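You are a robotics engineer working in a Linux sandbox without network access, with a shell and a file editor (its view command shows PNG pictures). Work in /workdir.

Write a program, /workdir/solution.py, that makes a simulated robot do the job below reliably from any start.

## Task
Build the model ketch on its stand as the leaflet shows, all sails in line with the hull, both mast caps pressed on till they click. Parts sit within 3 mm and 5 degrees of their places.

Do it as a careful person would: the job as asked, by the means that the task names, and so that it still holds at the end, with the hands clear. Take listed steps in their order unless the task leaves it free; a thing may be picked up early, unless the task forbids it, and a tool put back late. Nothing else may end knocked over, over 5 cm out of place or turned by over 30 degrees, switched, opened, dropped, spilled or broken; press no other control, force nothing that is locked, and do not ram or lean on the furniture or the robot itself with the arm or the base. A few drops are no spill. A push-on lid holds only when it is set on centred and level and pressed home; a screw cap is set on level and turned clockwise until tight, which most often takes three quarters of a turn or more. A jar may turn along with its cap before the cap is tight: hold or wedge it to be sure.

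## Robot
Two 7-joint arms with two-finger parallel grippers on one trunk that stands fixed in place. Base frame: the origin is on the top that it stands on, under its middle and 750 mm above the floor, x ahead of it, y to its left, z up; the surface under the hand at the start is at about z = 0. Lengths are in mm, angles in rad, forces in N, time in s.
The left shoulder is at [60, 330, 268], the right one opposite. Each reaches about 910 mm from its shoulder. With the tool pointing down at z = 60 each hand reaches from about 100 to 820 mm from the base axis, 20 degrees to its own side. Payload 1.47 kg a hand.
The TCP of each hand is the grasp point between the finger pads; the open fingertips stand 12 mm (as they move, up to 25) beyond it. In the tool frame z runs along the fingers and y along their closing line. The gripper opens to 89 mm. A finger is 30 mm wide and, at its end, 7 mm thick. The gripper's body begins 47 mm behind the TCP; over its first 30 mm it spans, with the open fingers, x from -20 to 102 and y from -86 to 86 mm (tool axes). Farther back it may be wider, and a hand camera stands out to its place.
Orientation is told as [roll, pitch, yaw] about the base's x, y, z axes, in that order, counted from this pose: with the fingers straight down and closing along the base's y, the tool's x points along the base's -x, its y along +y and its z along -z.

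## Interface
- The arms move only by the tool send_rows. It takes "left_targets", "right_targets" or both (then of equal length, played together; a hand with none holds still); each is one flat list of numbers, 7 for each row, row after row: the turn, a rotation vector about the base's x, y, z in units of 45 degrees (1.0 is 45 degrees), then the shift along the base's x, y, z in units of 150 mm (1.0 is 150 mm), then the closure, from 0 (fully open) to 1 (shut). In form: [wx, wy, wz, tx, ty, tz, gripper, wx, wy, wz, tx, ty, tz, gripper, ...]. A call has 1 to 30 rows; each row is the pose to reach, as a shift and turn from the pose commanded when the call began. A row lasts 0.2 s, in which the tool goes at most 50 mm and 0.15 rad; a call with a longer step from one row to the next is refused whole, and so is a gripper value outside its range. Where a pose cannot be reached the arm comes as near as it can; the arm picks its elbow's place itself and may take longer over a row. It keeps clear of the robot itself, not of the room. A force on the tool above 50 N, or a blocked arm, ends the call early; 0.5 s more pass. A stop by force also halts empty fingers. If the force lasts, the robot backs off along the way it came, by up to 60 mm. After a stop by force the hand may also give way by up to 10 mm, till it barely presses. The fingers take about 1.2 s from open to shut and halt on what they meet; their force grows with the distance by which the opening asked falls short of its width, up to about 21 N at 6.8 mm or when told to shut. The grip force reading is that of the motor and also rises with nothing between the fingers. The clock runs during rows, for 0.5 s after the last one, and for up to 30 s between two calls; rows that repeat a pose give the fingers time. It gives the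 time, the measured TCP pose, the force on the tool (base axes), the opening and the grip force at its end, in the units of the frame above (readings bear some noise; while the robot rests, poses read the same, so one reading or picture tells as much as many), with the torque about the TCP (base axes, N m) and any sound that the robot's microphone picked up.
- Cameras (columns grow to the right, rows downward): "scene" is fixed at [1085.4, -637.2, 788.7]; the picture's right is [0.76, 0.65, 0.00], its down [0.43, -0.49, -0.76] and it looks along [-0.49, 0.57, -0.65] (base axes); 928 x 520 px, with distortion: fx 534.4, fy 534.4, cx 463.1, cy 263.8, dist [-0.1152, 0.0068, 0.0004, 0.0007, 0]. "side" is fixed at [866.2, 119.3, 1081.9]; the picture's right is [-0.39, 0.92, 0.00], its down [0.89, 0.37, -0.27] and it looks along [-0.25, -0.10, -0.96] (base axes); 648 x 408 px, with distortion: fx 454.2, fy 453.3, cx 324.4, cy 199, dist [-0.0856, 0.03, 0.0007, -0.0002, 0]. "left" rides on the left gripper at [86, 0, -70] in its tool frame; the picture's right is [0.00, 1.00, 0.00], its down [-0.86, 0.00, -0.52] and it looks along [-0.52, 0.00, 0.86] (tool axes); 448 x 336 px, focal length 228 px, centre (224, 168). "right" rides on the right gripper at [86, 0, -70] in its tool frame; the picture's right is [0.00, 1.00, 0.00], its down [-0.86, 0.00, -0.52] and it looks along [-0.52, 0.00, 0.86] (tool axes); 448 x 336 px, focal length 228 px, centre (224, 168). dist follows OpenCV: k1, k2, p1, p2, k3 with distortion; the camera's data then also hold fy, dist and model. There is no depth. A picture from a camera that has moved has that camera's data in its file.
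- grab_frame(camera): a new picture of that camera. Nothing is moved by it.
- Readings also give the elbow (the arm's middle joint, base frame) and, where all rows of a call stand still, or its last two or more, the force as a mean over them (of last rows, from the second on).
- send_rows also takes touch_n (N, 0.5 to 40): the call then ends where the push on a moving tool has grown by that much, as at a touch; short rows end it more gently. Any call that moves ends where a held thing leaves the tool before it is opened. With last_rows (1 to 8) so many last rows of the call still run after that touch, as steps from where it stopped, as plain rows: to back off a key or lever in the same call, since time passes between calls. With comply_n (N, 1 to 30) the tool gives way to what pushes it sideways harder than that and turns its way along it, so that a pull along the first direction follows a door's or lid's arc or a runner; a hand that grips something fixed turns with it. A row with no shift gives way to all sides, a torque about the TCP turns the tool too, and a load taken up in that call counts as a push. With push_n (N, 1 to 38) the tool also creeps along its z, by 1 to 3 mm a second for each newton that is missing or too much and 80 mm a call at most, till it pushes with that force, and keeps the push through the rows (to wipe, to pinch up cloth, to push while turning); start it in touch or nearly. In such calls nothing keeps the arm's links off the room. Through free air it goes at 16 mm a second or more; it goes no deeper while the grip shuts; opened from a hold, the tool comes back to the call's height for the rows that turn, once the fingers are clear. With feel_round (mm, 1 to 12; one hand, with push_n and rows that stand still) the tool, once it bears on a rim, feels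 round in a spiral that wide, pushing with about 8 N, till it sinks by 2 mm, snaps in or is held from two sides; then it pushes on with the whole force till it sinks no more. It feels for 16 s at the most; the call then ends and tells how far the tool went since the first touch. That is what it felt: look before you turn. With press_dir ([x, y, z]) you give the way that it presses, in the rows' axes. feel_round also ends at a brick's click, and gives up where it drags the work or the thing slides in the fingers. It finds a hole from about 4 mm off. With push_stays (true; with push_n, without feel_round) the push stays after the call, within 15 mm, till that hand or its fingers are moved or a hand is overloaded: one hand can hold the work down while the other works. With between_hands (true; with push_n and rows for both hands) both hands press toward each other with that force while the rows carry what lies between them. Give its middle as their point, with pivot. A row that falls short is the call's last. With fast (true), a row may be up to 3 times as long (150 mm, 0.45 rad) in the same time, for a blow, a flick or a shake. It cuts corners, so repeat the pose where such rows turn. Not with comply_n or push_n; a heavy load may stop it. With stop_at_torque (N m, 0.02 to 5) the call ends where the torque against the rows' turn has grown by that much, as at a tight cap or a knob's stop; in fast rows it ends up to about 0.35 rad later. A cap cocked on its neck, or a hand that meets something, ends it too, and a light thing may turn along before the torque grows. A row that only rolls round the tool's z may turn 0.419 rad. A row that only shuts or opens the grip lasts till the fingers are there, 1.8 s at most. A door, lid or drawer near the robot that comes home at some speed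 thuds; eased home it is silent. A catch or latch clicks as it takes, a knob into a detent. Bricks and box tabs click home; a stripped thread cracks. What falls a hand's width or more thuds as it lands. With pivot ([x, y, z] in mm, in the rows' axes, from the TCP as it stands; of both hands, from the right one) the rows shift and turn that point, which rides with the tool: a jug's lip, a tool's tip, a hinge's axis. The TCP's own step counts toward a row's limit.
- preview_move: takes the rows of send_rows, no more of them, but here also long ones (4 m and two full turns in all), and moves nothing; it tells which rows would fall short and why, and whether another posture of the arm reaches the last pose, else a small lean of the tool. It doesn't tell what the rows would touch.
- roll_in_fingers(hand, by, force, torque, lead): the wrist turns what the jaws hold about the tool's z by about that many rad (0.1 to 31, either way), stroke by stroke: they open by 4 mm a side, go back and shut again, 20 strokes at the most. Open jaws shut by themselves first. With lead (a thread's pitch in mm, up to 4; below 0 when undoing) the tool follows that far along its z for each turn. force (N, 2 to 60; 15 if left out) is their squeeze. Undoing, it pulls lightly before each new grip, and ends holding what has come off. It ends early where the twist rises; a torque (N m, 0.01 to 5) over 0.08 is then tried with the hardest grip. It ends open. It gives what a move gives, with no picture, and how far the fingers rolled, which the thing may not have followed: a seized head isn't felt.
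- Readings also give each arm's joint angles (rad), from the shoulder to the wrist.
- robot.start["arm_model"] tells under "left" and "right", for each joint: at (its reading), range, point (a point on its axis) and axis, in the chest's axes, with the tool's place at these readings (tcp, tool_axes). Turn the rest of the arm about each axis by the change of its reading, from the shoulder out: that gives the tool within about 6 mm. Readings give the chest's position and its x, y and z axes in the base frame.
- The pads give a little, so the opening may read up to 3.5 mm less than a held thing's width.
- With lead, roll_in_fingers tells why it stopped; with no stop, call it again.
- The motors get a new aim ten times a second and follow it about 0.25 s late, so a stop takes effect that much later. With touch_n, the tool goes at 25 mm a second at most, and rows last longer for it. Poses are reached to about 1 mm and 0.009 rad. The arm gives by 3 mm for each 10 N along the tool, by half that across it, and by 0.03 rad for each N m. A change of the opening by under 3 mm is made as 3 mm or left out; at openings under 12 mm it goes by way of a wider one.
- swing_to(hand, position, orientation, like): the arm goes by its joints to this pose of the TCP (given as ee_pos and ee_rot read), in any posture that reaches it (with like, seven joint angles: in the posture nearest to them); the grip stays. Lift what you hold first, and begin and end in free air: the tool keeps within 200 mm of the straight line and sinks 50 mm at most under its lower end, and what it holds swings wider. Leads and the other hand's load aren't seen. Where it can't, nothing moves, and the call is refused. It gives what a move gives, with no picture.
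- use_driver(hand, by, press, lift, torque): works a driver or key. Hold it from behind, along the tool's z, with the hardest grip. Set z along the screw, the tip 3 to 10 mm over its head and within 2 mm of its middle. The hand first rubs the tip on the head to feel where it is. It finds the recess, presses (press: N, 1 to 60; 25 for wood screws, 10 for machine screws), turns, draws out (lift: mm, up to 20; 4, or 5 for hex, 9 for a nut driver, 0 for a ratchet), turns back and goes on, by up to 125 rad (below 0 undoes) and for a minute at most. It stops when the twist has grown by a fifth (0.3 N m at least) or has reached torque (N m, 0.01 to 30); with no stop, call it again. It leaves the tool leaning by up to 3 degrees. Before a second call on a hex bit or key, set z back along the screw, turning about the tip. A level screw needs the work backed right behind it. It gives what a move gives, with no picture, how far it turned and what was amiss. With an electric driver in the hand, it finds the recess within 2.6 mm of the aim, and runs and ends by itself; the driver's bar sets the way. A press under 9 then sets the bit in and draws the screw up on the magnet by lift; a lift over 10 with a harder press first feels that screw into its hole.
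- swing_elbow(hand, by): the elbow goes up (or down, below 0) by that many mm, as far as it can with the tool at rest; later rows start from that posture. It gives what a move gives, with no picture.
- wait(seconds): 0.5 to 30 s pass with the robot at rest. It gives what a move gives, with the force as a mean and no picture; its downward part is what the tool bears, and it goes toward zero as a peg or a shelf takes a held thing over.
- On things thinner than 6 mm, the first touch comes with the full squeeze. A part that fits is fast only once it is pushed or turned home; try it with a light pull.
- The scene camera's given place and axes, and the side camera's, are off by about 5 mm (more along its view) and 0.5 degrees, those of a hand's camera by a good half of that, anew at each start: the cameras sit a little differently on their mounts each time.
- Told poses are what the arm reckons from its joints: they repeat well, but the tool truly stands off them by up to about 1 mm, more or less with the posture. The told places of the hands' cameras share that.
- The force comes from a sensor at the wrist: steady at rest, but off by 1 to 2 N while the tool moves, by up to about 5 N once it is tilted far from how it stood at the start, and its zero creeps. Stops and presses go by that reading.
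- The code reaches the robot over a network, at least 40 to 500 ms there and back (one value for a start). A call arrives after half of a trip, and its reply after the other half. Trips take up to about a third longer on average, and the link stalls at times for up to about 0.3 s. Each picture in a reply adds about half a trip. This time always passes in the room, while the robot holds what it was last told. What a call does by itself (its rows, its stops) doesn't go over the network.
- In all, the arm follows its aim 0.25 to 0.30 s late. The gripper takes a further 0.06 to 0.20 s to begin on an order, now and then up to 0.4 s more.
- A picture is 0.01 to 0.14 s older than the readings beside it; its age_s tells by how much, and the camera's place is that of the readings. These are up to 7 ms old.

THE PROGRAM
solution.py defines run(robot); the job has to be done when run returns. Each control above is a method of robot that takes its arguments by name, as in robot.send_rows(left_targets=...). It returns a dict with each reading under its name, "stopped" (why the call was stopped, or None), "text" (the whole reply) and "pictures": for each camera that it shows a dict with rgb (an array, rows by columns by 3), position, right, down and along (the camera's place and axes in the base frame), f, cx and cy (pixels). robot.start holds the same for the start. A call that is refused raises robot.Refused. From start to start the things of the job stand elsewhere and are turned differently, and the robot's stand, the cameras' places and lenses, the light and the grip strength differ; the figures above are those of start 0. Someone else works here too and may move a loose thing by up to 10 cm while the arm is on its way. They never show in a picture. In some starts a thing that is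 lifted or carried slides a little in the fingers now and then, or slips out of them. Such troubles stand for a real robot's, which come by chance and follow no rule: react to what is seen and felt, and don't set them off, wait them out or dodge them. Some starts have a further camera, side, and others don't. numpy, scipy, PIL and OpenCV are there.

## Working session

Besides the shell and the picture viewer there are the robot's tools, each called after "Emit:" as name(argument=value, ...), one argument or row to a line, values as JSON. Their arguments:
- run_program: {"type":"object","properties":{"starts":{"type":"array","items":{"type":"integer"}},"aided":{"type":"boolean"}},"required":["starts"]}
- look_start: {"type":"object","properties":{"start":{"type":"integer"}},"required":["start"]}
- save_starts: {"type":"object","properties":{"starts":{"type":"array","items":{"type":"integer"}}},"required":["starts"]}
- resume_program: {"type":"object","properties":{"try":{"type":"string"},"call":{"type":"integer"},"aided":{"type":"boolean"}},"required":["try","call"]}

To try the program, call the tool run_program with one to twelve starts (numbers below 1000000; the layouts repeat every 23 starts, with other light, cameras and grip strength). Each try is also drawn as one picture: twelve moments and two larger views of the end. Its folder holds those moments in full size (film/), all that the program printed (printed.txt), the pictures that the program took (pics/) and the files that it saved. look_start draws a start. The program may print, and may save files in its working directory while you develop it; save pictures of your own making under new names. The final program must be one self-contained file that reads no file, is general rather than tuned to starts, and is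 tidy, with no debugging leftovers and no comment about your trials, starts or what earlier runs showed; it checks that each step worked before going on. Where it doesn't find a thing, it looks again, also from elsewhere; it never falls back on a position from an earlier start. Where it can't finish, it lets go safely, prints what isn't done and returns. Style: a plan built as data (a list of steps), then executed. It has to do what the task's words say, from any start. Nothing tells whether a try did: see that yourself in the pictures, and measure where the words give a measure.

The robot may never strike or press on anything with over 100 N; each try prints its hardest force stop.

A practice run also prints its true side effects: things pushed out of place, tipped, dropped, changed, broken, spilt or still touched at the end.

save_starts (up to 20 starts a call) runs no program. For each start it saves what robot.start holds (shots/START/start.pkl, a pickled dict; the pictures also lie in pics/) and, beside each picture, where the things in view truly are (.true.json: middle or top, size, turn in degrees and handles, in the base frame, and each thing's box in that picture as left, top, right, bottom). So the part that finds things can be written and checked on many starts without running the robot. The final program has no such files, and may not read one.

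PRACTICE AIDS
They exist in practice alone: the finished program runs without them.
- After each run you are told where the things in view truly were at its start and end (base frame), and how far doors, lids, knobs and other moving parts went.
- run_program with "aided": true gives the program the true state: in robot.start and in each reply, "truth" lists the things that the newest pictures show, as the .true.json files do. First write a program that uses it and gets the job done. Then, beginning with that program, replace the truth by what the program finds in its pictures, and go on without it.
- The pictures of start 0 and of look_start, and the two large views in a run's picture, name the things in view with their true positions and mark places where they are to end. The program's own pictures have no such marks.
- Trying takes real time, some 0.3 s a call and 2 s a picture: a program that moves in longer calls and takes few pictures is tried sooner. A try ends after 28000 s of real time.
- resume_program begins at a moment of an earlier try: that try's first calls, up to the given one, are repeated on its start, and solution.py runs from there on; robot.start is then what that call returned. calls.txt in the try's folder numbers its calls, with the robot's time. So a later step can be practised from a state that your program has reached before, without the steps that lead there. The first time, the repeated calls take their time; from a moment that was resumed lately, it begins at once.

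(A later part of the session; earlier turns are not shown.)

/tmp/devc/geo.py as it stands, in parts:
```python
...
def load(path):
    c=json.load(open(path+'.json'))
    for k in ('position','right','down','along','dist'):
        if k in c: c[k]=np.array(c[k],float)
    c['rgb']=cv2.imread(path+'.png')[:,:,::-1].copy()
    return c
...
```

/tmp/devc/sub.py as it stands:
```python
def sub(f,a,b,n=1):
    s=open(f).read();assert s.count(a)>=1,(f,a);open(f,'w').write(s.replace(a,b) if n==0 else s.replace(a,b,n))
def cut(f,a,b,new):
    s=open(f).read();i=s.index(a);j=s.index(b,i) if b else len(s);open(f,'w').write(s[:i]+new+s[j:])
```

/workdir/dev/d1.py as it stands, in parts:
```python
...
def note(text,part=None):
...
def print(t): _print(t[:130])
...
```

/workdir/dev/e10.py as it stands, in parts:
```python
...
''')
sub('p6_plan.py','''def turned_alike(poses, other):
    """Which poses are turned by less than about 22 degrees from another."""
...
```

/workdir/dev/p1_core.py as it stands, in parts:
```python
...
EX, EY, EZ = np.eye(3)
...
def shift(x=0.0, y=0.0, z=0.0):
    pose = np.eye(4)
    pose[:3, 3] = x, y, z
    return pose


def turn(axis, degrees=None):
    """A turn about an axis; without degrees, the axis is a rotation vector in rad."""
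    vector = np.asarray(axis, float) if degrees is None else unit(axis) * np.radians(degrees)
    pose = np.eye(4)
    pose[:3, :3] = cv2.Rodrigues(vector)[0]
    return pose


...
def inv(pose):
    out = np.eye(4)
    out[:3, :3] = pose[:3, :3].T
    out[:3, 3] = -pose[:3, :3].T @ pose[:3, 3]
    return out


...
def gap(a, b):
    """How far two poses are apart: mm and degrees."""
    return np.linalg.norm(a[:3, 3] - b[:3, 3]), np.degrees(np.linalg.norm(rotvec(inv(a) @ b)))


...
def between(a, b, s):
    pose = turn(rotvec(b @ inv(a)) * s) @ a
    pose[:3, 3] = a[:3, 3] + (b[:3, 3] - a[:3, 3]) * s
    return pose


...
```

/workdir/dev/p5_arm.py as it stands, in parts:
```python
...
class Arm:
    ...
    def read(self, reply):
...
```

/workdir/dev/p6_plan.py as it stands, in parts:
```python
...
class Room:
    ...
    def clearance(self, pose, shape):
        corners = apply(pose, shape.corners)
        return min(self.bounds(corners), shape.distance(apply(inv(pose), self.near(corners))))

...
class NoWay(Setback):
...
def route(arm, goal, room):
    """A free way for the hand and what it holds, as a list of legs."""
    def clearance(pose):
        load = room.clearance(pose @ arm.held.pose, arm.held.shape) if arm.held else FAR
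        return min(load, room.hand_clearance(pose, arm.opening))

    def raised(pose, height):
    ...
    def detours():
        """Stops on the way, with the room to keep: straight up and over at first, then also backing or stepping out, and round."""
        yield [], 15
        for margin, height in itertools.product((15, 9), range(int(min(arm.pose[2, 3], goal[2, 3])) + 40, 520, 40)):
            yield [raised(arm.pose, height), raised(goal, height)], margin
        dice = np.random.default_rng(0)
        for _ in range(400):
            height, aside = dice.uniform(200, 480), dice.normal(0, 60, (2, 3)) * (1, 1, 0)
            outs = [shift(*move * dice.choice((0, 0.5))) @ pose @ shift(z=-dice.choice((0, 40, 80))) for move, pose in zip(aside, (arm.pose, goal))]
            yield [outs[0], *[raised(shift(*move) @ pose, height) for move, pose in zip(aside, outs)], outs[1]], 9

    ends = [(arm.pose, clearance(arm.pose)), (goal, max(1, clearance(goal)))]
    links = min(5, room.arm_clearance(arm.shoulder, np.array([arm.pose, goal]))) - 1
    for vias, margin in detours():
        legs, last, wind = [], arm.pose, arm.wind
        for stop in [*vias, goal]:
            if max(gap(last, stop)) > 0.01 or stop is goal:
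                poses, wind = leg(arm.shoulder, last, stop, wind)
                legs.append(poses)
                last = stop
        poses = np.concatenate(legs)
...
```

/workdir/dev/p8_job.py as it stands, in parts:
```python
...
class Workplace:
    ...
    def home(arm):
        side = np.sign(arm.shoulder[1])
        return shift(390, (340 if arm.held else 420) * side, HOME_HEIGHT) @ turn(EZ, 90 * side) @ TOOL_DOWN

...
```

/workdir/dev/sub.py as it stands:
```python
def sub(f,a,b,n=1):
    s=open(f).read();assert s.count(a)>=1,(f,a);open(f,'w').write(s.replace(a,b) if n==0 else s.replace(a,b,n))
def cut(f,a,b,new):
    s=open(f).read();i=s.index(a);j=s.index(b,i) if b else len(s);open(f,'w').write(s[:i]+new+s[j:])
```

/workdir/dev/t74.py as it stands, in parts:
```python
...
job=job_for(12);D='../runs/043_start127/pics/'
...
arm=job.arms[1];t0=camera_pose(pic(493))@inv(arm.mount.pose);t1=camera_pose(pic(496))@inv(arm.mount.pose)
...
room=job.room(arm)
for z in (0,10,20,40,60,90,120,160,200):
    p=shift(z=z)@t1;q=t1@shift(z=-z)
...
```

```bash
cd /workdir/dev; pkill -f t45.py; cat > e11.py <<'E'
from sub import sub,cut
f='p6_plan.py'
cut(f,'        dice = np.random.default_rng(0)\n        for _ in range(400):','    ends = [(arm.pose','''        dice = np.random.default_rng()
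        for twist in [0] * 150 + [30] * 350:
            height, aside = dice.uniform(200, 480), dice.normal(0, 60, (2, 3)) * (1, 1, 0)
            outs = [pose @ shift(z=-dice.choice((0, 40, 80))) for pose in (arm.pose, goal)]
            outs[0] = shift(*dice.normal(0, twist, 2)) @ outs[0] @ turn(EZ, dice.normal(0, twist))
            yield [outs[0], *[raised(shift(*move) @ pose, height) for move, pose in zip(aside, outs)], outs[1]], 9

''')
sub(f,'then also backing or stepping out, and round.','then also backing or twisting out, and round.')
E
python e11.py; (python t45.py 0 1 2 3 4 5 > o2.txt 2>&1 &); python - <<'E'
s=open('t74.py').read()
s=s[:s.index('for z in (0,10')]+'''
for k in range(5):
    t=time.time()
    try: L=route(arm,job.home(arm),room);print(len(L),(inv(t1)@L[0][-1])[:3,3].round(),round(gap(t1,L[0][-1])[1]))
    except NoWay: print('noway')
    print(round(time.time()-t,1))
'''
open('t74.py','w').write(s)
E
python t74.py | tail -10
```

```text
noway
7.6
noway
10.5
5 [-23.  39. -38.] 59
6.7
noway
9.4
noway
7.5
```

```bash
cd /workdir/dev; cat > e12.py <<'E'
from sub import sub,cut
f='p6_plan.py'
cut(f,'        dice = np.random.default_rng()\n        for twist in','    ends = [(arm.pose','''        dice = np.random.default_rng()
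        for twist, margin in [(0, 9)] * 200 + [(25, 4)] * 1500:
            height, aside = dice.uniform(200, 480), dice.normal(0, 60, (2, 3)) * (1, 1, 0)
            outs = [pose @ shift(z=-dice.choice((0, 40, 80))) for pose in (arm.pose, goal)]
            outs[0] = shift(*dice.normal(0, twist, 2)) @ outs[0] @ turn(EZ, dice.normal(0, twist))
            if not twist or cramped and all(clearance(between(arm.pose, outs[0], s)) > min(margin, leeway - 1) for s in (0.5, 1, 0.25)):
                yield [outs[0], *[raised(shift(*move) @ pose, height) for move, pose in zip(aside, outs)], outs[1]], margin

''')
sub(f,'''    ends = [(arm.pose, clearance(arm.pose)), (goal, max(1, clearance(goal)))]
''','''    leeway = clearance(arm.pose)
    cramped = min(clearance(shift(z=rise) @ arm.pose) for rise in (0, 20, 40, 60)) < 9
    ends = [(arm.pose, leeway), (goal, max(1, clearance(goal)))]
''')
sub(f,'then also backing or twisting out, and round.','then also backing out and round, at last twisting out.')
E
python e12.py; python t74.py | tail -10; cat o2.txt
```

```text
5 [ -4. -36. -40.] 12
3.6
5 [  1. -32. -40.] 28
2.9
5 [-16.  14.   1.] 43
3.6
5 [-24.  12. -78.] 69
3.0
5 [ 12. -18. -41.] 56
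3.0
0 dingh>[430 132] cabin>[ 352 -518] main >[ 430 -518] [dinghy 14] [main cap 15] 114s
```

```bash
cd /workdir/dev; : > x.py; python final.py | grep -v shadows; diff ../dev_bak8/solution.py ../solution.py; python - <<'E'
from PIL import Image,ImageDraw
import glob
ims=[]
for s in (123,126,127,129,130,131,132,134,137):
    f=sorted(glob.glob(f'/workdir/runs/043_start{s}/film/*.png'))[-1]
    im=Image.open(f).convert('RGB');ims.append((s,im))
print(ims[0][1].size)
out=Image.new('RGB',(3*600,3*480))
for k,(s,im) in enumerate(ims):
    c=im.crop((220,50,470,250)).resize((600,480),Image.LANCZOS);ImageDraw.Draw(c).text((5,5),str(s),fill=(255,255,0));out.paste(c,(k%3*600,k//3*480))
out.save('/workdir/v/a.png')
E
```

```text
unused top ['run']
unused member Workplace get_ready
unused member Job check
unused member Job press
unused member Job trim
stored only set()
2734 lines; longest 152
799a800,801
>         from_trunk, from_other = (np.linalg.norm(self.hub[..., :2] - shoulder[:2] * side, axis=-1) for side in (0, (1, -1)))
>         self.berth = np.minimum(from_trunk - 60, from_other - 155)  # the room between the wrist and the rest of the robot
803c805
<                 & (self.roll < 95 + slack))
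---
>                 & (self.roll < 95 + slack) & (self.berth > -slack))
809c811
<         cost += ((40 - self.bend).clip(0) / 15) ** 2 + (self.roll / 60) ** 2
---
>         cost += ((40 - self.bend).clip(0) / 15) ** 2 + (self.roll / 60) ** 2 + ((30 - self.berth).clip(0) / 15) ** 2
812a815,819
> def turned_alike(poses, other):
>     """Which poses are turned by less than about 22 degrees from another."""
>     return (poses[:, :3, :3] * other[:3, :3]).sum((1, 2)) > 2.85
> 
> 
833a841,846
>         self.dead_ends = []  # poses that it could not come to during the present step
> 
>     def strain(self, poses):
>         """What it costs the arm to stand at each of some poses; far more near its dead ends."""
>         near = [turned_alike(poses, end) & (np.linalg.norm((poses - end)[:, :3, 3], axis=1) < 100) for end in self.dead_ends]
>         return Posture(self.shoulder, poses).strain + 15 * sum(near)
1014c1027
<         """Stops on the way, with the room to keep: straight up and over at first, then also backing out and round."""
---
>         """Stops on the way, with the room to keep: straight up and over at first, then also backing out and round, at last twisting out."""
1018,1019c1031,1032
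<         dice = np.random.default_rng(0)
<         for _ in range(200):
---
>         dice = np.random.default_rng()
>         for twist, margin in [(0, 9)] * 200 + [(25, 4)] * 1500:
1022,1024c1035,1041
<             yield [outs[0], *[raised(shift(*move) @ pose, height) for move, pose in zip(aside, outs)], outs[1]], 9
< 
<     ends = [(arm.pose, clearance(arm.pose)), (goal, max(1, clearance(goal)))]
---
>             outs[0] = shift(*dice.normal(0, twist, 2)) @ outs[0] @ turn(EZ, dice.normal(0, twist))
>             if not twist or cramped and all(clearance(between(arm.pose, outs[0], s)) > min(margin, leeway - 1) for s in (0.5, 1, 0.25)):
>                 yield [outs[0], *[raised(shift(*move) @ pose, height) for move, pose in zip(aside, outs)], outs[1]], margin
> 
>     leeway = clearance(arm.pose)
>     cramped = min(clearance(shift(z=rise) @ arm.pose) for rise in (0, 20, 40, 60)) < 9
>     ends = [(arm.pose, leeway), (goal, max(1, clearance(goal)))]
1037a1055
>     arm.dead_ends.append(goal)
1103,1107d1120
< def turned_alike(poses, other):
<     """Which poses are turned by less than about 22 degrees from another."""
<     return (poses[:, :3, :3] * other[:3, :3]).sum((1, 2)) > 2.85
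< 
< 
1139c1152
<             strain = np.maximum(Posture(arm.shoulder, tools[good]).strain, Posture(arm.shoulder, drawn).strain)
---
>             strain = np.maximum(arm.strain(tools[good]), arm.strain(drawn))
1263c1276
<         costs += np.maximum(*(Posture(hand.arm.shoulder, tools @ shift(z=-back)).strain for back in (0, BACK_OFF))) + 2 * (1 + tools[:, 2, 2])
---
>         costs += np.maximum(*(hand.arm.strain(tools @ shift(z=-back)) for back in (0, BACK_OFF))) + 2 * (1 + tools[:, 2, 2])
1885a1899
>             arm.dead_ends.append(goal)
2563c2577
<             totals = costs + np.maximum(*(Posture(arm.shoulder, poses @ shift(z=-back)).strain for back in (0, 30)))
---
>             totals = costs + np.maximum(*(arm.strain(poses @ shift(z=-back)) for back in (0, 30)))
2682a2697,2698
>         for arm in self.arms:
>             arm.dead_ends.clear()
2690a2707,2708
>                 for part in parts:
>                     part.handy = False
(640, 400)
```

View /workdir/v/a.png

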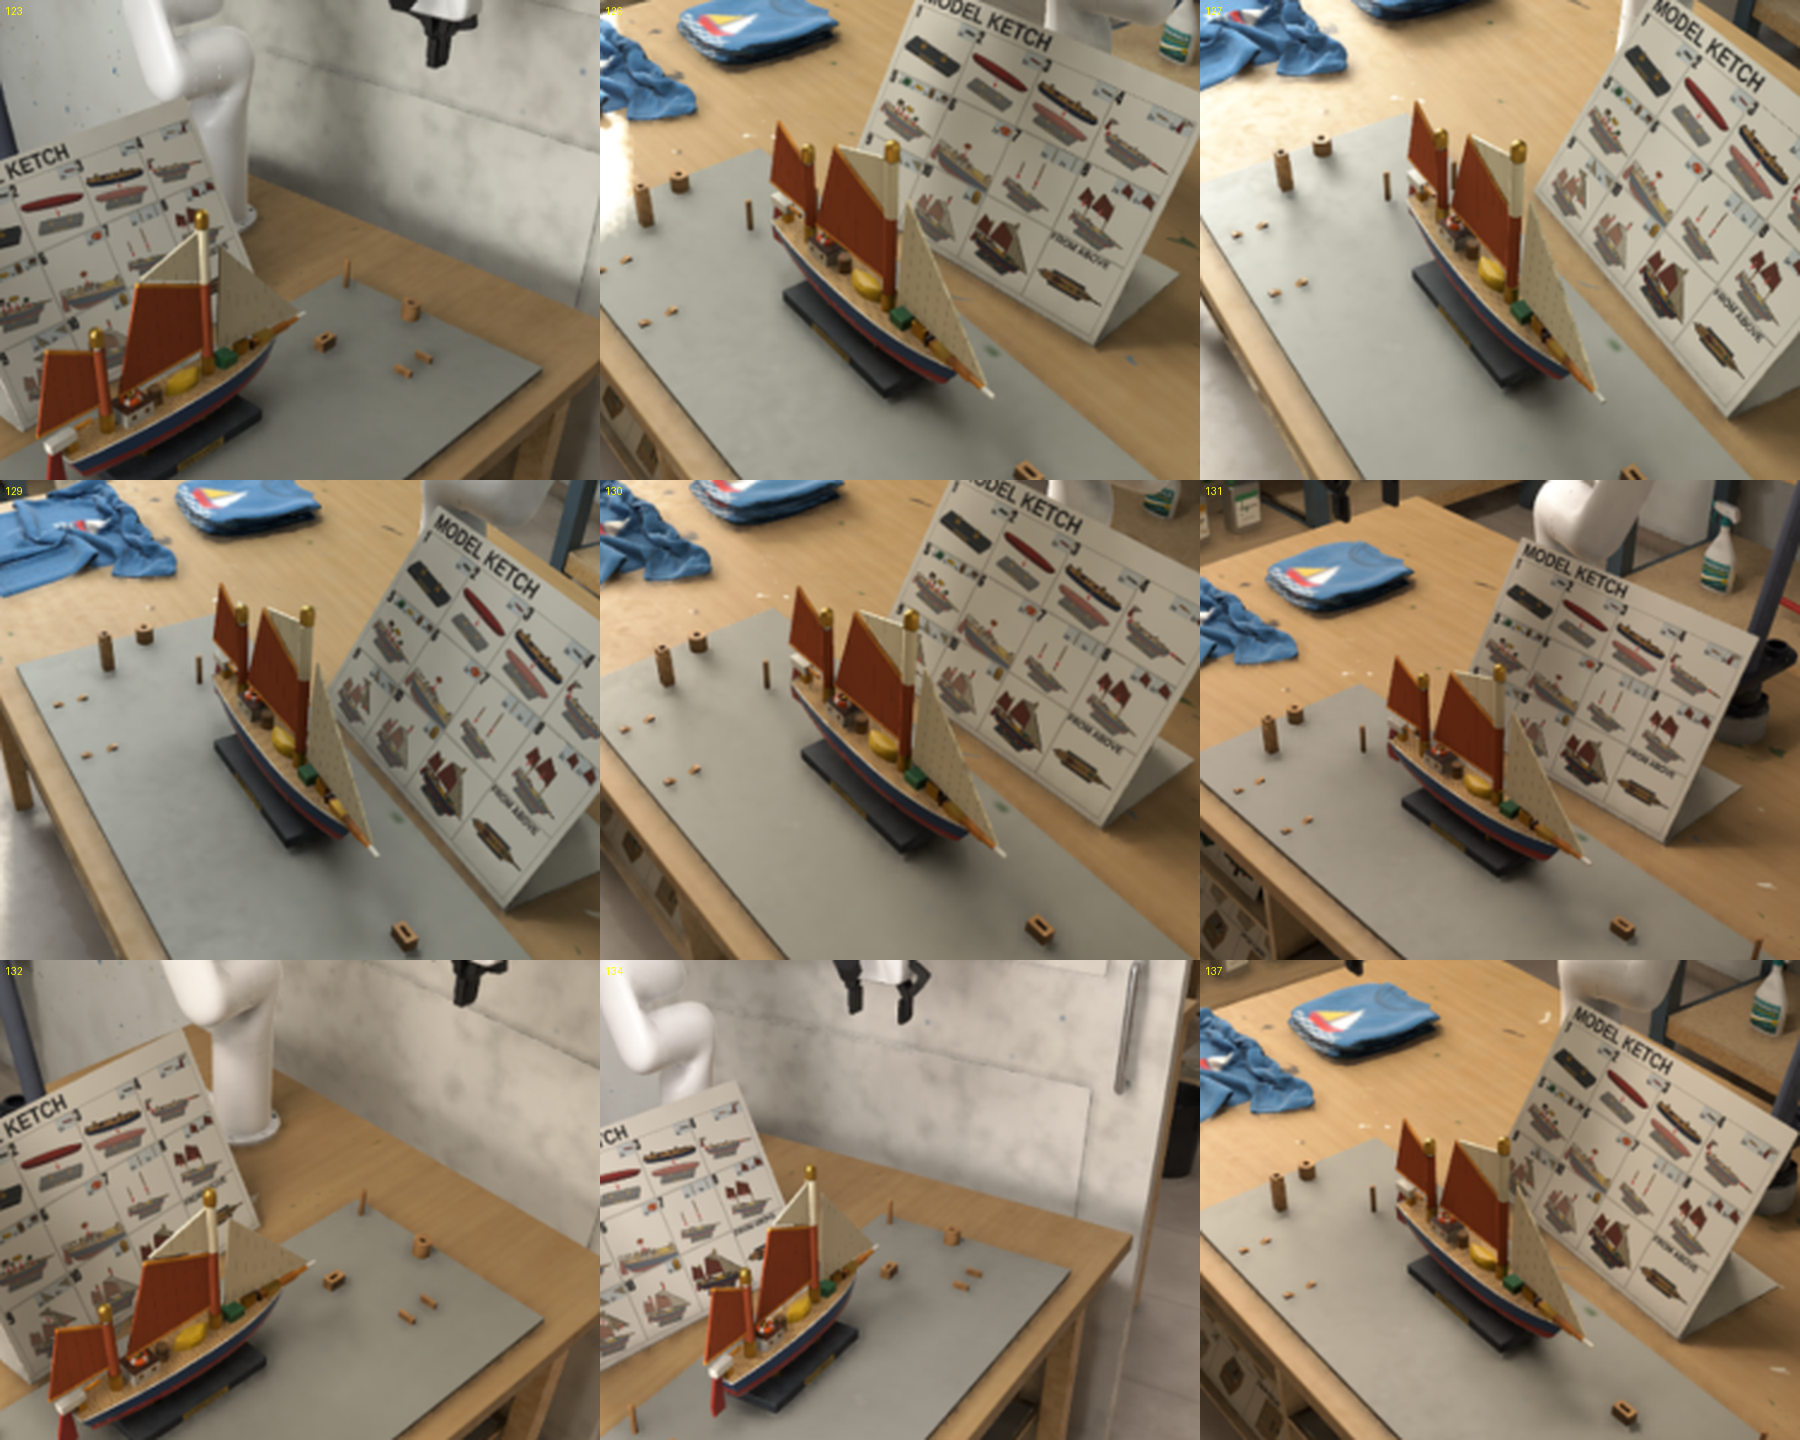

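```bash
cd /workdir/dev; cat o2.txt; ls ../shots/9 ../shots/9/* | head -30; python - <<'E'
from PIL import Image
import glob
fs=sorted(glob.glob('/workdir/shots/9/**/*scene*.png',recursive=True))+sorted(glob.glob('/workdir/shots/32/**/*scene*.png',recursive=True));print(fs)
ims=[Image.open(f).convert('RGB') for f in fs[:2]]
out=Image.new('RGB',(sum(i.width for i in ims),max(i.height for i in ims)));x=0
for i in ims: out.paste(i,(x,0));x+=i.width
out.save('/workdir/v/a.png')
E
```

```text
0 dingh>[430 132] cabin>[ 352 -518] main >[ 430 -518] [dinghy 14] [main cap 15] 114s
../shots/9/start.pkl

../shots/9:
pics
start.pkl

../shots/9/pics:
000_left.json
000_left.png
000_left.true.json
000_right.json
000_right.png
000_right.true.json
000_scene.json
000_scene.png
000_scene.true.json
000_side.json
000_side.png
000_side.true.json
['/workdir/shots/9/pics/000_scene.png', '/workdir/shots/32/pics/000_scene.png']
```

View /workdir/v/a.png

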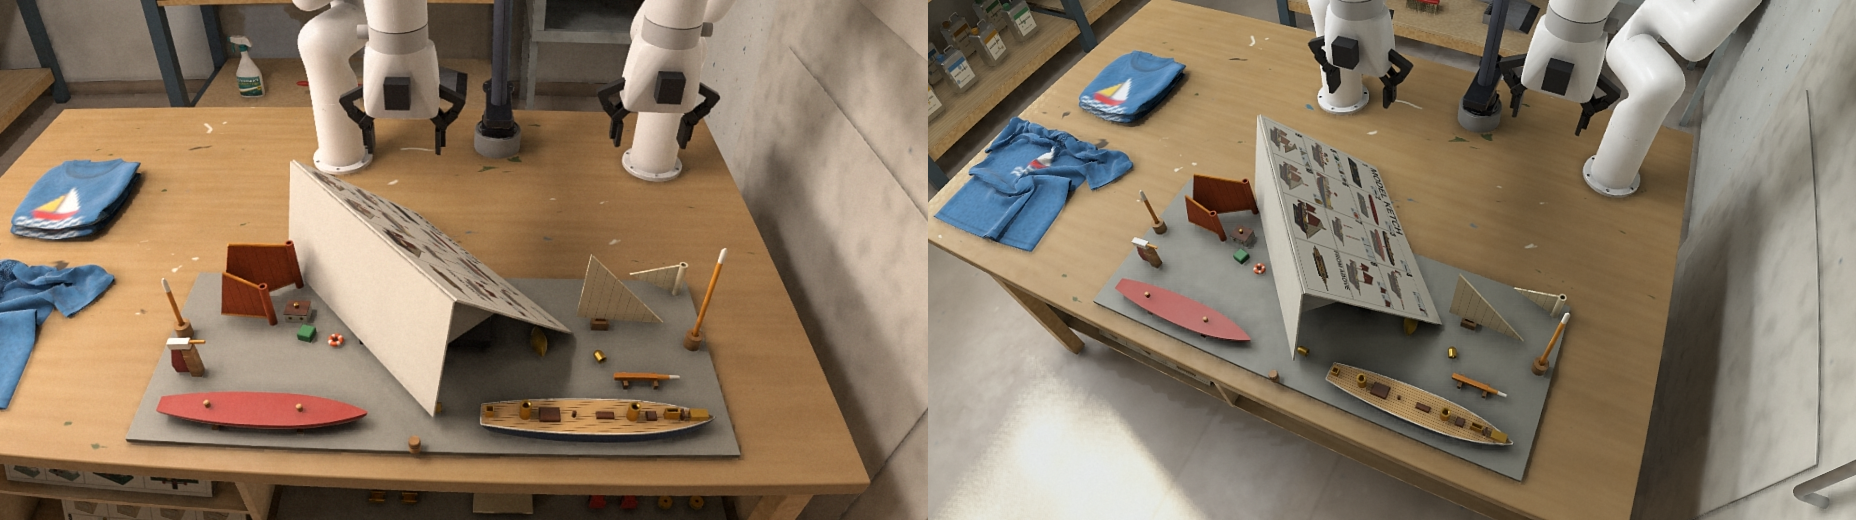

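```bash
cd /workdir/dev; cat o2.txt; pkill -f t45.py; : > x.py; python final.py | tail -1; mkdir -p ../dev_bak9; cp p[1-9]_*.py ../solution.py ../dev_bak9/; grep -c "note(" ../solution.py
```

```text
0 dingh>[430 132] cabin>[ 352 -518] main >[ 430 -518] [dinghy 14] [main cap 15] 114s
1 dingh>[ 402 -518] [main cap 15] 45s
2734 lines; longest 152
0
```

Emit:
run_program(
  starts=[135,136,139,140,141,142,143,144,145,156],
)

```text
start 135: the program ran to its end; ended at 3423 s after 1968 calls; force stops 0; side effects: none; picture: runs/045_start135/film.png
truly, at the start (base frame, mm): red lower hull middle [675.0, -280.0, 28.0], turned 90.0 degrees; blue upper hull middle [706.0, 261.0, 34.0], turned 97.0 degrees; rudder middle [600.0, -402.0, 49.0], turned 90.0 degrees; bowsprit middle [600.0, 259.0, 25.0], turned -88.0 degrees; deck cabin middle [584.0, -279.0, 25.0], turned -152.0 degrees; lifebuoy middle [689.0, -22.0, 15.0], turned -144.0 degrees; water cask middle [552.0, -219.0, 21.0], turned -170.0 degrees; dinghy middle [710.0, -74.0, 19.0], turned 11.0 degrees; fore hatch middle [555.0, 132.0, 18.0], turned -103.0 degrees; long mast middle [525.0, 345.0, 109.0], turned 90.0 degrees; short mast middle [525.0, -445.0, 71.0], turned 90.0 degrees; large sail middle [410.0, -346.0, 75.0], turned 90.0 degrees; topsail middle [410.0, 306.0, 42.0], turned 90.0 degrees; small sail middle [495.0, -349.0, 63.0], turned 90.0 degrees; foresail middle [490.0, 238.0, 84.0], turned 90.0 degrees; mast cap middle [734.0, 19.0, 8.0], turned 56.0 degrees
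truly, at the end (base frame, mm): red lower hull middle [500.0, -59.0, 58.0], turned 90.0 degrees; blue upper hull middle [500.0, -59.0, 88.0], turned 90.0 degrees; rudder middle [500.0, -210.0, 78.0], turned 90.0 degrees; bowsprit middle [499.0, 103.0, 91.0], turned -145.0 degrees; deck cabin middle [500.0, -126.0, 101.0], turned 90.0 degrees; lifebuoy middle [499.0, -126.0, 111.0], turned -39.0 degrees; water cask middle [500.0, -94.0, 97.0], turned -123.0 degrees; dinghy middle [500.0, -52.0, 95.0], turned 90.0 degrees; fore hatch middle [500.0, 12.0, 94.0], turned -180.0 degrees; long mast middle [500.0, -17.0, 185.0], turned -79.0 degrees; short mast middle [500.0, -161.0, 147.0], turned -158.0 degrees; large sail middle [500.0, -77.0, 175.0], turned 90.0 degrees; topsail middle [500.0, -57.0, 236.0], turned 90.0 degrees; small sail middle [500.0, -199.0, 162.0], turned 90.0 degrees; foresail middle [500.0, 72.0, 160.0], turned 90.0 degrees; mast cap middle [500.0, -19.0, 280.0], turned -32.0 degrees
Setback: the topsail slipped out
The ketch is built.

start 136: the program ran to its end; ended at 2699 s after 1519 calls; force stops 0; side effects: none; picture: runs/045_start136/film.png
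truly, at the start (base frame, mm): red lower hull middle [725.0, -330.0, 28.0], turned 90.0 degrees; blue upper hull middle [734.0, 70.0, 34.0], turned 87.0 degrees; rudder middle [650.0, -452.0, 49.0], turned 90.0 degrees; bowsprit middle [650.0, 209.0, 25.0], turned -83.0 degrees; deck cabin middle [604.0, -330.0, 25.0], turned -70.0 degrees; lifebuoy middle [726.0, -127.0, 15.0], turned -113.0 degrees; water cask middle [673.0, 82.0, 21.0], turned 180.0 degrees; dinghy middle [570.0, -256.0, 19.0], turned 148.0 degrees; fore hatch middle [603.0, 85.0, 18.0], turned -98.0 degrees; long mast middle [575.0, 295.0, 109.0], turned 90.0 degrees; short mast middle [575.0, -495.0, 71.0], turned 90.0 degrees; large sail middle [460.0, -396.0, 75.0], turned 90.0 degrees; topsail middle [460.0, 256.0, 42.0], turned 90.0 degrees; small sail middle [545.0, -399.0, 63.0], turned 90.0 degrees; foresail middle [540.0, 188.0, 84.0], turned 90.0 degrees; mast cap middle [737.0, 263.0, 18.0], turned 63.0 degrees
truly, at the end (base frame, mm): red lower hull middle [550.0, -109.0, 58.0], turned 90.0 degrees; blue upper hull middle [550.0, -109.0, 88.0], turned 90.0 degrees; rudder middle [551.0, -260.0, 78.0], turned 90.0 degrees; bowsprit middle [549.0, 53.0, 91.0], turned -143.0 degrees; deck cabin middle [550.0, -177.0, 101.0], turned -90.0 degrees; lifebuoy middle [550.0, -177.0, 111.0], turned -15.0 degrees; water cask middle [550.0, -144.0, 97.0], turned -118.0 degrees; dinghy middle [550.0, -102.0, 95.0], turned -90.0 degrees; fore hatch middle [550.0, -39.0, 94.0], turned -180.0 degrees; long mast middle [550.0, -67.0, 185.0], turned 56.0 degrees; short mast middle [551.0, -211.0, 147.0], turned -177.0 degrees; large sail middle [550.0, -128.0, 175.0], turned 90.0 degrees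; topsail middle [550.0, -107.0, 236.0], turned 90.0 degrees; small sail middle [550.0, -250.0, 162.0], turned 89.0 degrees; foresail middle [550.0, 22.0, 160.0], turned 90.0 degrees; mast cap middle [551.0, -213.0, 204.0], turned -165.0 degrees
Setback: the grip missed the dinghy
Setback: the blue hull does not sit right
The ketch is built.

start 139: the program ran to its end; ended at 1962 s after 1501 calls; force stops 0; side effects: none; picture: runs/045_start139/film.png
truly, at the start (base frame, mm): red lower hull middle [725.0, -280.0, 28.0], turned 90.0 degrees; blue upper hull middle [725.0, 180.0, 34.0], turned 90.0 degrees; rudder middle [650.0, -402.0, 49.0], turned 90.0 degrees; bowsprit middle [650.0, 259.0, 25.0], turned -82.0 degrees; deck cabin middle [618.0, -312.0, 25.0], turned -87.0 degrees; lifebuoy middle [707.0, -103.0, 15.0], turned -119.0 degrees; water cask middle [656.0, -201.0, 21.0], turned -142.0 degrees; dinghy middle [780.0, -77.0, 14.0], turned 98.0 degrees; fore hatch middle [600.0, 125.0, 18.0], turned -138.0 degrees; long mast middle [575.0, 345.0, 109.0], turned 90.0 degrees; short mast middle [575.0, -445.0, 71.0], turned 90.0 degrees; large sail middle [460.0, -346.0, 75.0], turned 90.0 degrees; topsail middle [460.0, 306.0, 42.0], turned 90.0 degrees; small sail middle [545.0, -349.0, 63.0], turned 90.0 degrees; foresail middle [540.0, 238.0, 84.0], turned 90.0 degrees; mast cap middle [666.0, 136.0, 18.0], turned 44.0 degrees
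truly, at the end (base frame, mm): red lower hull middle [550.0, -60.0, 58.0], turned 90.0 degrees; blue upper hull middle [550.0, -59.0, 88.0], turned 90.0 degrees; rudder middle [551.0, -210.0, 78.0], turned 90.0 degrees; bowsprit middle [549.0, 103.0, 91.0], turned -147.0 degrees; deck cabin middle [550.0, -127.0, 101.0], turned 90.0 degrees; lifebuoy middle [550.0, -126.0, 111.0], turned -79.0 degrees; water cask middle [550.0, -94.0, 97.0], turned -155.0 degrees; dinghy middle [550.0, -52.0, 95.0], turned 90.0 degrees; fore hatch middle [550.0, 11.0, 94.0], turned 90.0 degrees; long mast middle [550.0, -17.0, 185.0], turned -58.0 degrees; short mast middle [551.0, -161.0, 147.0], turned 95.0 degrees; large sail middle [549.0, -78.0, 174.0], turned 89.0 degrees; topsail middle [550.0, -57.0, 236.0], turned 90.0 degrees; small sail middle [551.0, -200.0, 162.0], turned 91.0 degrees; foresail middle [549.0, 72.0, 160.0], turned 90.0 degrees; mast cap middle [551.0, -163.0, 205.0], turned 178.0 degrees
Setback: the topsail slipped out
The ketch is built.

start 140: the program ran to its end; ended at 2260 s after 1510 calls; force stops 0; side effects: none; picture: runs/045_start140/film.png
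truly, at the start (base frame, mm): red lower hull middle [675.0, -380.0, 28.0], turned 90.0 degrees; blue upper hull middle [713.0, 96.0, 34.0], turned -90.0 degrees; rudder middle [600.0, -502.0, 49.0], turned 90.0 degrees; bowsprit middle [600.0, 159.0, 25.0], turned -89.0 degrees; deck cabin middle [547.0, -444.0, 25.0], turned 115.0 degrees; lifebuoy middle [558.0, -351.0, 15.0], turned -149.0 degrees; water cask middle [599.0, 18.0, 21.0], turned -69.0 degrees; dinghy middle [551.0, -22.0, 19.0], turned -78.0 degrees; fore hatch middle [628.0, -69.0, 18.0], turned 2.0 degrees; long mast middle [525.0, 245.0, 109.0], turned 90.0 degrees; short mast middle [525.0, -545.0, 71.0], turned 90.0 degrees; large sail middle [410.0, -446.0, 75.0], turned 90.0 degrees; topsail middle [410.0, 206.0, 42.0], turned 90.0 degrees; small sail middle [495.0, -449.0, 63.0], turned 90.0 degrees; foresail middle [490.0, 138.0, 84.0], turned 90.0 degrees; mast cap middle [598.0, 269.0, 18.0], turned 29.0 degrees
truly, at the end (base frame, mm): red lower hull middle [500.0, -160.0, 58.0], turned 90.0 degrees; blue upper hull middle [500.0, -160.0, 88.0], turned 90.0 degrees; rudder middle [500.0, -311.0, 78.0], turned 90.0 degrees; bowsprit middle [499.0, 2.0, 91.0], turned -143.0 degrees; deck cabin middle [500.0, -227.0, 101.0], turned -90.0 degrees; lifebuoy middle [500.0, -227.0, 111.0], turned -99.0 degrees; water cask middle [500.0, -195.0, 97.0], turned -61.0 degrees; dinghy middle [500.0, -152.0, 95.0], turned -90.0 degrees; fore hatch middle [500.0, -89.0, 94.0], turned 0.0 degrees; long mast middle [500.0, -118.0, 185.0], turned 50.0 degrees; short mast middle [500.0, -262.0, 147.0], turned -154.0 degrees; large sail middle [499.0, -178.0, 174.0], turned 89.0 degrees; topsail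 middle [501.0, -158.0, 236.0], turned 91.0 degrees; small sail middle [501.0, -300.0, 162.0], turned 91.0 degrees; foresail middle [500.0, -29.0, 160.0], turned 90.0 degrees; mast cap middle [501.0, -263.0, 205.0], turned -179.0 degrees
Setback: the foresail does not sit right
The ketch is built.

start 141: the program ran to its end; ended at 2063 s after 1433 calls; force stops 0; side effects: none; picture: runs/045_start141/film.png
truly, at the start (base frame, mm): red lower hull middle [725.0, -380.0, 28.0], turned 90.0 degrees; blue upper hull middle [760.0, 197.0, 34.0], turned 88.0 degrees; rudder middle [650.0, -502.0, 49.0], turned 90.0 degrees; bowsprit middle [650.0, 159.0, 25.0], turned -92.0 degrees; deck cabin middle [604.0, -370.0, 25.0], turned -78.0 degrees; lifebuoy middle [722.0, -202.0, 15.0], turned 163.0 degrees; water cask middle [756.0, -64.0, 21.0], turned 1.0 degrees; dinghy middle [761.0, -136.0, 19.0], turned 165.0 degrees; fore hatch middle [675.0, -154.0, 18.0], turned -110.0 degrees; long mast middle [575.0, 245.0, 109.0], turned 90.0 degrees; short mast middle [575.0, -545.0, 71.0], turned 90.0 degrees; large sail middle [460.0, -446.0, 75.0], turned 90.0 degrees; topsail middle [460.0, 206.0, 42.0], turned 90.0 degrees; small sail middle [545.0, -449.0, 63.0], turned 90.0 degrees; foresail middle [540.0, 138.0, 84.0], turned 90.0 degrees; mast cap middle [689.0, 51.0, 18.0], turned -27.0 degrees
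truly, at the end (base frame, mm): red lower hull middle [550.0, -159.0, 58.0], turned 90.0 degrees; blue upper hull middle [550.0, -159.0, 88.0], turned 90.0 degrees; rudder middle [551.0, -310.0, 78.0], turned 90.0 degrees; bowsprit middle [549.0, 3.0, 91.0], turned -116.0 degrees; deck cabin middle [550.0, -227.0, 101.0], turned 90.0 degrees; lifebuoy middle [551.0, -227.0, 111.0], turned -100.0 degrees; water cask middle [550.0, -194.0, 97.0], turned -109.0 degrees; dinghy middle [550.0, -152.0, 95.0], turned 90.0 degrees; fore hatch middle [550.0, -89.0, 94.0], turned -180.0 degrees; long mast middle [549.0, -117.0, 185.0], turned 35.0 degrees; short mast middle [550.0, -261.0, 147.0], turned -71.0 degrees; large sail middle [551.0, -178.0, 174.0], turned 91.0 degrees; topsail middle [549.0, -157.0, 236.0], turned 90.0 degrees; small sail middle [551.0, -300.0, 162.0], turned 91.0 degrees; foresail middle [550.0, -28.0, 160.0], turned 90.0 degrees; mast cap middle [550.0, -262.0, 204.0], turned -172.0 degrees
Setback: the foresail does not sit right
The ketch is built.

start 142: the program ran to its end; ended at 2182 s after 1527 calls; force stops 0; side effects: none; picture: runs/045_start142/film.png
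truly, at the start (base frame, mm): red lower hull middle [625.0, -330.0, 28.0], turned 90.0 degrees; blue upper hull middle [625.0, 130.0, 34.0], turned 90.0 degrees; rudder middle [550.0, -452.0, 49.0], turned 90.0 degrees; bowsprit middle [550.0, 209.0, 25.0], turned -79.0 degrees; deck cabin middle [500.0, -443.0, 25.0], turned 177.0 degrees; lifebuoy middle [683.0, -279.0, 4.0], turned -70.0 degrees; water cask middle [560.0, -80.0, 21.0], turned 146.0 degrees; dinghy middle [510.0, -290.0, 19.0], turned 156.0 degrees; fore hatch middle [662.0, -65.0, 18.0], turned 121.0 degrees; long mast middle [475.0, 295.0, 109.0], turned 90.0 degrees; short mast middle [475.0, -495.0, 71.0], turned 90.0 degrees; large sail middle [360.0, -396.0, 75.0], turned 90.0 degrees; topsail middle [360.0, 256.0, 42.0], turned 90.0 degrees; small sail middle [445.0, -399.0, 63.0], turned 90.0 degrees; foresail middle [440.0, 188.0, 84.0], turned 90.0 degrees; mast cap middle [566.0, -272.0, 18.0], turned -1.0 degrees
truly, at the end (base frame, mm): red lower hull middle [450.0, -109.0, 58.0], turned 90.0 degrees; blue upper hull middle [450.0, -109.0, 88.0], turned 90.0 degrees; rudder middle [451.0, -260.0, 78.0], turned 90.0 degrees; bowsprit middle [449.0, 53.0, 91.0], turned -148.0 degrees; deck cabin middle [450.0, -177.0, 101.0], turned -90.0 degrees; lifebuoy middle [450.0, -178.0, 111.0], turned -83.0 degrees; water cask middle [450.0, -144.0, 97.0], turned 7.0 degrees; dinghy middle [449.0, -102.0, 95.0], turned 90.0 degrees; fore hatch middle [450.0, -39.0, 94.0], turned 90.0 degrees; long mast middle [450.0, -67.0, 185.0], turned -57.0 degrees; short mast middle [450.0, -211.0, 147.0], turned -154.0 degrees; large sail middle [450.0, -128.0, 175.0], turned 90.0 degrees; topsail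 middle [450.0, -107.0, 236.0], turned 90.0 degrees; small sail middle [449.0, -250.0, 162.0], turned 88.0 degrees; foresail middle [449.0, 22.0, 160.0], turned 90.0 degrees; mast cap middle [450.0, -70.0, 280.0], turned 74.0 degrees
Setback: the large sail does not sit right
The ketch is built.

start 143: the program ran to its end; ended at 3043 s after 1766 calls; force stops 0; side effects: none; picture: runs/045_start143/film.png
truly, at the start (base frame, mm): red lower hull middle [825.0, -330.0, 28.0], turned 90.0 degrees; blue upper hull middle [823.0, 119.0, 34.0], turned 90.0 degrees; rudder middle [750.0, -452.0, 49.0], turned 90.0 degrees; bowsprit middle [750.0, 209.0, 25.0], turned -76.0 degrees; deck cabin middle [706.0, -571.0, 15.0], turned -115.0 degrees; lifebuoy middle [856.0, -77.0, 15.0], turned 157.0 degrees; water cask middle [672.0, 40.0, 21.0], turned 34.0 degrees; dinghy middle [714.0, -297.0, 19.0], turned -40.0 degrees; fore hatch middle [735.0, -12.0, 18.0], turned 45.0 degrees; long mast middle [675.0, 295.0, 109.0], turned 90.0 degrees; short mast middle [675.0, -495.0, 71.0], turned 90.0 degrees; large sail middle [560.0, -396.0, 75.0], turned 90.0 degrees; topsail middle [560.0, 256.0, 42.0], turned 90.0 degrees; small sail middle [645.0, -399.0, 63.0], turned 90.0 degrees; foresail middle [640.0, 188.0, 84.0], turned 90.0 degrees; mast cap middle [669.0, 103.0, 18.0], turned -166.0 degrees
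truly, at the end (base frame, mm): red lower hull middle [650.0, -110.0, 58.0], turned 90.0 degrees; blue upper hull middle [650.0, -110.0, 88.0], turned 90.0 degrees; rudder middle [649.0, -261.0, 78.0], turned 90.0 degrees; bowsprit middle [651.0, 52.0, 91.0], turned -139.0 degrees; deck cabin middle [650.0, -178.0, 101.0], turned -90.0 degrees; lifebuoy middle [649.0, -177.0, 111.0], turned 56.0 degrees; water cask middle [649.0, -145.0, 97.0], turned -51.0 degrees; dinghy middle [650.0, -102.0, 95.0], turned -90.0 degrees; fore hatch middle [651.0, -40.0, 94.0], turned 90.0 degrees; long mast middle [650.0, -68.0, 185.0], turned 34.0 degrees; short mast middle [650.0, -212.0, 147.0], turned -176.0 degrees; large sail middle [651.0, -128.0, 175.0], turned 91.0 degrees; topsail middle [650.0, -108.0, 236.0], turned 91.0 degrees; small sail middle [650.0, -250.0, 162.0], turned 90.0 degrees; foresail middle [651.0, 21.0, 160.0], turned 90.0 degrees; mast cap middle [650.0, -70.0, 280.0], turned 109.0 degrees
Setback: the foresail does not sit right
The ketch is built.

start 144: the program ran to its end; ended at 2398 s after 1841 calls; force stops 0; side effects: none; picture: runs/045_start144/film.png
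truly, at the start (base frame, mm): red lower hull middle [625.0, -330.0, 28.0], turned 90.0 degrees; blue upper hull middle [659.0, 64.0, 34.0], turned -89.0 degrees; rudder middle [550.0, -452.0, 49.0], turned 90.0 degrees; bowsprit middle [550.0, 209.0, 25.0], turned -87.0 degrees; deck cabin middle [437.0, -512.0, 25.0], turned 92.0 degrees; lifebuoy middle [481.0, -263.0, 15.0], turned 64.0 degrees; water cask middle [694.0, -272.0, 8.0], turned -92.0 degrees; dinghy middle [684.0, -155.0, 15.0], turned 1.0 degrees; fore hatch middle [538.0, -120.0, 18.0], turned -167.0 degrees; long mast middle [475.0, 295.0, 109.0], turned 90.0 degrees; short mast middle [475.0, -495.0, 71.0], turned 90.0 degrees; large sail middle [360.0, -396.0, 75.0], turned 90.0 degrees; topsail middle [360.0, 256.0, 42.0], turned 90.0 degrees; small sail middle [445.0, -399.0, 63.0], turned 90.0 degrees; foresail middle [440.0, 188.0, 84.0], turned 90.0 degrees; mast cap middle [571.0, -50.0, 18.0], turned 148.0 degrees
truly, at the end (base frame, mm): red lower hull middle [450.0, -109.0, 58.0], turned 90.0 degrees; blue upper hull middle [450.0, -109.0, 88.0], turned 90.0 degrees; rudder middle [451.0, -259.0, 78.0], turned 90.0 degrees; bowsprit middle [449.0, 53.0, 91.0], turned -127.0 degrees; deck cabin middle [451.0, -176.0, 101.0], turned -90.0 degrees; lifebuoy middle [451.0, -176.0, 111.0], turned 50.0 degrees; water cask middle [450.0, -143.0, 97.0], turned -163.0 degrees; dinghy middle [450.0, -101.0, 95.0], turned 90.0 degrees; fore hatch middle [450.0, -38.0, 94.0], turned -89.0 degrees; long mast middle [449.0, -66.0, 185.0], turned -122.0 degrees; short mast middle [451.0, -210.0, 147.0], turned -70.0 degrees; large sail middle [450.0, -127.0, 175.0], turned 91.0 degrees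; topsail middle [449.0, -106.0, 236.0], turned 91.0 degrees; small sail middle [449.0, -249.0, 162.0], turned 87.0 degrees; foresail middle [449.0, 22.0, 160.0], turned 90.0 degrees; mast cap middle [450.0, -212.0, 204.0], turned 146.0 degrees
Setback: the main cap did not click home
Setback: the main cap did not click home
Setback: the main cap did not click home
Setback: the main cap did not click home
Setback: the main cap did not click home
Setback: the main cap did not click home
Setback: the main cap did not click home
Stopped: the main cap did not click home. Not done: press main cap, check rudder, check bowsprit, check cask, check hatch, check dinghy, check cabin, check lifebuoy, check foresail, trim small sail, trim topsail, trim large sail

start 145: the program ran to its end; ended at 1945 s after 1508 calls; force stops 0; side effects: none; picture: runs/045_start145/film.png
truly, at the start (base frame, mm): red lower hull middle [699.0, -433.0, 28.0], turned -105.0 degrees; blue upper hull middle [675.0, 180.0, 34.0], turned 90.0 degrees; rudder middle [600.0, -402.0, 49.0], turned 90.0 degrees; bowsprit middle [600.0, 259.0, 25.0], turned -85.0 degrees; deck cabin middle [587.0, -507.0, 15.0], turned 172.0 degrees; lifebuoy middle [717.0, -172.0, 15.0], turned 50.0 degrees; water cask middle [705.0, -68.0, 21.0], turned 180.0 degrees; dinghy middle [558.0, 165.0, 19.0], turned 107.0 degrees; fore hatch middle [540.0, 277.0, 18.0], turned -132.0 degrees; long mast middle [525.0, 345.0, 109.0], turned 90.0 degrees; short mast middle [525.0, -445.0, 71.0], turned 90.0 degrees; large sail middle [410.0, -346.0, 75.0], turned 90.0 degrees; topsail middle [410.0, 306.0, 42.0], turned 90.0 degrees; small sail middle [495.0, -349.0, 63.0], turned 90.0 degrees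; foresail middle [490.0, 238.0, 84.0], turned 90.0 degrees; mast cap middle [672.0, -76.0, 18.0], turned -97.0 degrees
truly, at the end (base frame, mm): red lower hull middle [500.0, -59.0, 58.0], turned 90.0 degrees; blue upper hull middle [500.0, -59.0, 88.0], turned 90.0 degrees; rudder middle [500.0, -210.0, 78.0], turned 90.0 degrees; bowsprit middle [499.0, 103.0, 91.0], turned -119.0 degrees; deck cabin middle [500.0, -127.0, 101.0], turned 90.0 degrees; lifebuoy middle [500.0, -127.0, 111.0], turned -71.0 degrees; water cask middle [500.0, -94.0, 97.0], turned 77.0 degrees; dinghy middle [500.0, -51.0, 95.0], turned 90.0 degrees; fore hatch middle [500.0, 11.0, 94.0], turned 90.0 degrees; long mast middle [500.0, -17.0, 185.0], turned -78.0 degrees; short mast middle [500.0, -161.0, 147.0], turned 78.0 degrees; large sail middle [500.0, -77.0, 174.0], turned 90.0 degrees; topsail middle [500.0, -57.0, 236.0], turned 91.0 degrees; small sail middle [500.0, -199.0, 162.0], turned 90.0 degrees; foresail middle [500.0, 72.0, 160.0], turned 90.0 degrees; mast cap middle [500.0, -162.0, 204.0], turned -121.0 degrees
The ketch is built.

start 156: the program ran to its end; ended at 2183 s after 1552 calls; force stops 0; side effects: none; picture: runs/045_start156/film.png
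truly, at the start (base frame, mm): red lower hull middle [725.0, -330.0, 28.0], turned 90.0 degrees; blue upper hull middle [725.0, 130.0, 34.0], turned 90.0 degrees; rudder middle [650.0, -452.0, 49.0], turned 90.0 degrees; bowsprit middle [650.0, 209.0, 25.0], turned -77.0 degrees; deck cabin middle [626.0, -354.0, 25.0], turned 128.0 degrees; lifebuoy middle [603.0, -283.0, 15.0], turned -98.0 degrees; water cask middle [640.0, 26.0, 21.0], turned -91.0 degrees; dinghy middle [751.0, -98.0, 19.0], turned 40.0 degrees; fore hatch middle [641.0, -83.0, 18.0], turned 106.0 degrees; long mast middle [575.0, 295.0, 109.0], turned 90.0 degrees; short mast middle [575.0, -495.0, 71.0], turned 90.0 degrees; large sail middle [460.0, -396.0, 75.0], turned 90.0 degrees; topsail middle [460.0, 256.0, 42.0], turned 90.0 degrees; small sail middle [545.0, -399.0, 63.0], turned 90.0 degrees; foresail middle [540.0, 188.0, 84.0], turned 90.0 degrees; mast cap middle [585.0, 24.0, 18.0], turned -37.0 degrees
truly, at the end (base frame, mm): red lower hull middle [550.0, -110.0, 58.0], turned 90.0 degrees; blue upper hull middle [550.0, -110.0, 88.0], turned 90.0 degrees; rudder middle [551.0, -261.0, 78.0], turned 90.0 degrees; bowsprit middle [549.0, 52.0, 91.0], turned -159.0 degrees; deck cabin middle [551.0, -178.0, 101.0], turned 90.0 degrees; lifebuoy middle [551.0, -178.0, 111.0], turned -132.0 degrees; water cask middle [551.0, -145.0, 97.0], turned -7.0 degrees; dinghy middle [550.0, -103.0, 95.0], turned -91.0 degrees; fore hatch middle [550.0, -40.0, 94.0], turned 0.0 degrees; long mast middle [550.0, -68.0, 185.0], turned 48.0 degrees; short mast middle [551.0, -212.0, 147.0], turned -142.0 degrees; large sail middle [550.0, -128.0, 175.0], turned 90.0 degrees; topsail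 middle [551.0, -108.0, 236.0], turned 92.0 degrees; small sail middle [551.0, -250.0, 162.0], turned 90.0 degrees; foresail middle [549.0, 21.0, 160.0], turned 90.0 degrees; mast cap middle [551.0, -213.0, 205.0], turned 154.0 degrees
Setback: the red hull slipped out
Setback: the blue hull does not sit right
The ketch is built.
```

```bash
cd /workdir; python - <<'E'
import json,glob,os
fs=sorted(glob.glob('runs/045_start144/pics/*.json'),key=lambda f:int(os.path.basename(f).split('_')[0]))
L=[]
for f in fs[-62:]:
    d=json.load(open(f)); L.append('%s(%d,%d,%d)'%(os.path.basename(f)[:-5].replace('_right','r').replace('_left','l'),*[round(x) for x in d['position']]))
print(' '.join(L))
E
```

```text
1233l(440,264,165) 1236l(440,264,165) 1239l(440,264,201) 1244l(471,91,297) 1248l(449,89,290) 1252l(449,87,269) 1267l(448,86,306) 1275l(545,-35,348) 1283r(430,-174,344) 1291r(491,-281,328) 1296r(570,-93,159) 1301r(679,-50,118) 1314l(669,64,91) 1319l(645,37,41) 1322l(645,37,42) 1325l(644,36,61) 1331l(435,-244,355) 1334l(440,-213,346) 1338l(440,-214,337) 1354l(397,-208,361) 1364r(519,-174,329) 1396r(472,-109,421) 1401r(452,8,406) 1409l(473,111,158) 1417l(553,182,144) 1421l(523,156,195) 1425l(545,163,139) 1428l(545,163,139) 1431l(546,163,159) 1437l(553,2,258) 1440l(530,23,250) 1444l(530,23,242) 1459l(568,63,247) 1466l(489,-67,418) 1514l(450,-71,424) 1517l(362,-122,381) 1522l(316,-112,313) 1530l(583,-108,313) 1580l(431,-102,418) 1585l(521,-67,403) 1590l(583,-108,312) 1603r(283,-14,270) 1646r(450,-24,421) 1651r(486,-136,404) 1657r(590,-109,314) 1664r(283,-13,270) 1706r(449,-25,421) 1711r(486,-137,404) 1717r(590,-109,314) 1725r(283,-13,270) 1767r(453,-66,427) 1771r(541,-16,380) 1776r(590,-109,314) 1783r(284,-12,271) 1828r(454,-66,427) 1831r(555,-70,380) 1835r(590,-109,314) 1842r(284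,-13,270) 1885r(449,-25,421) 1890r(486,-135,406) 1896r(590,-110,314) 1903r(283,-13,270)
```

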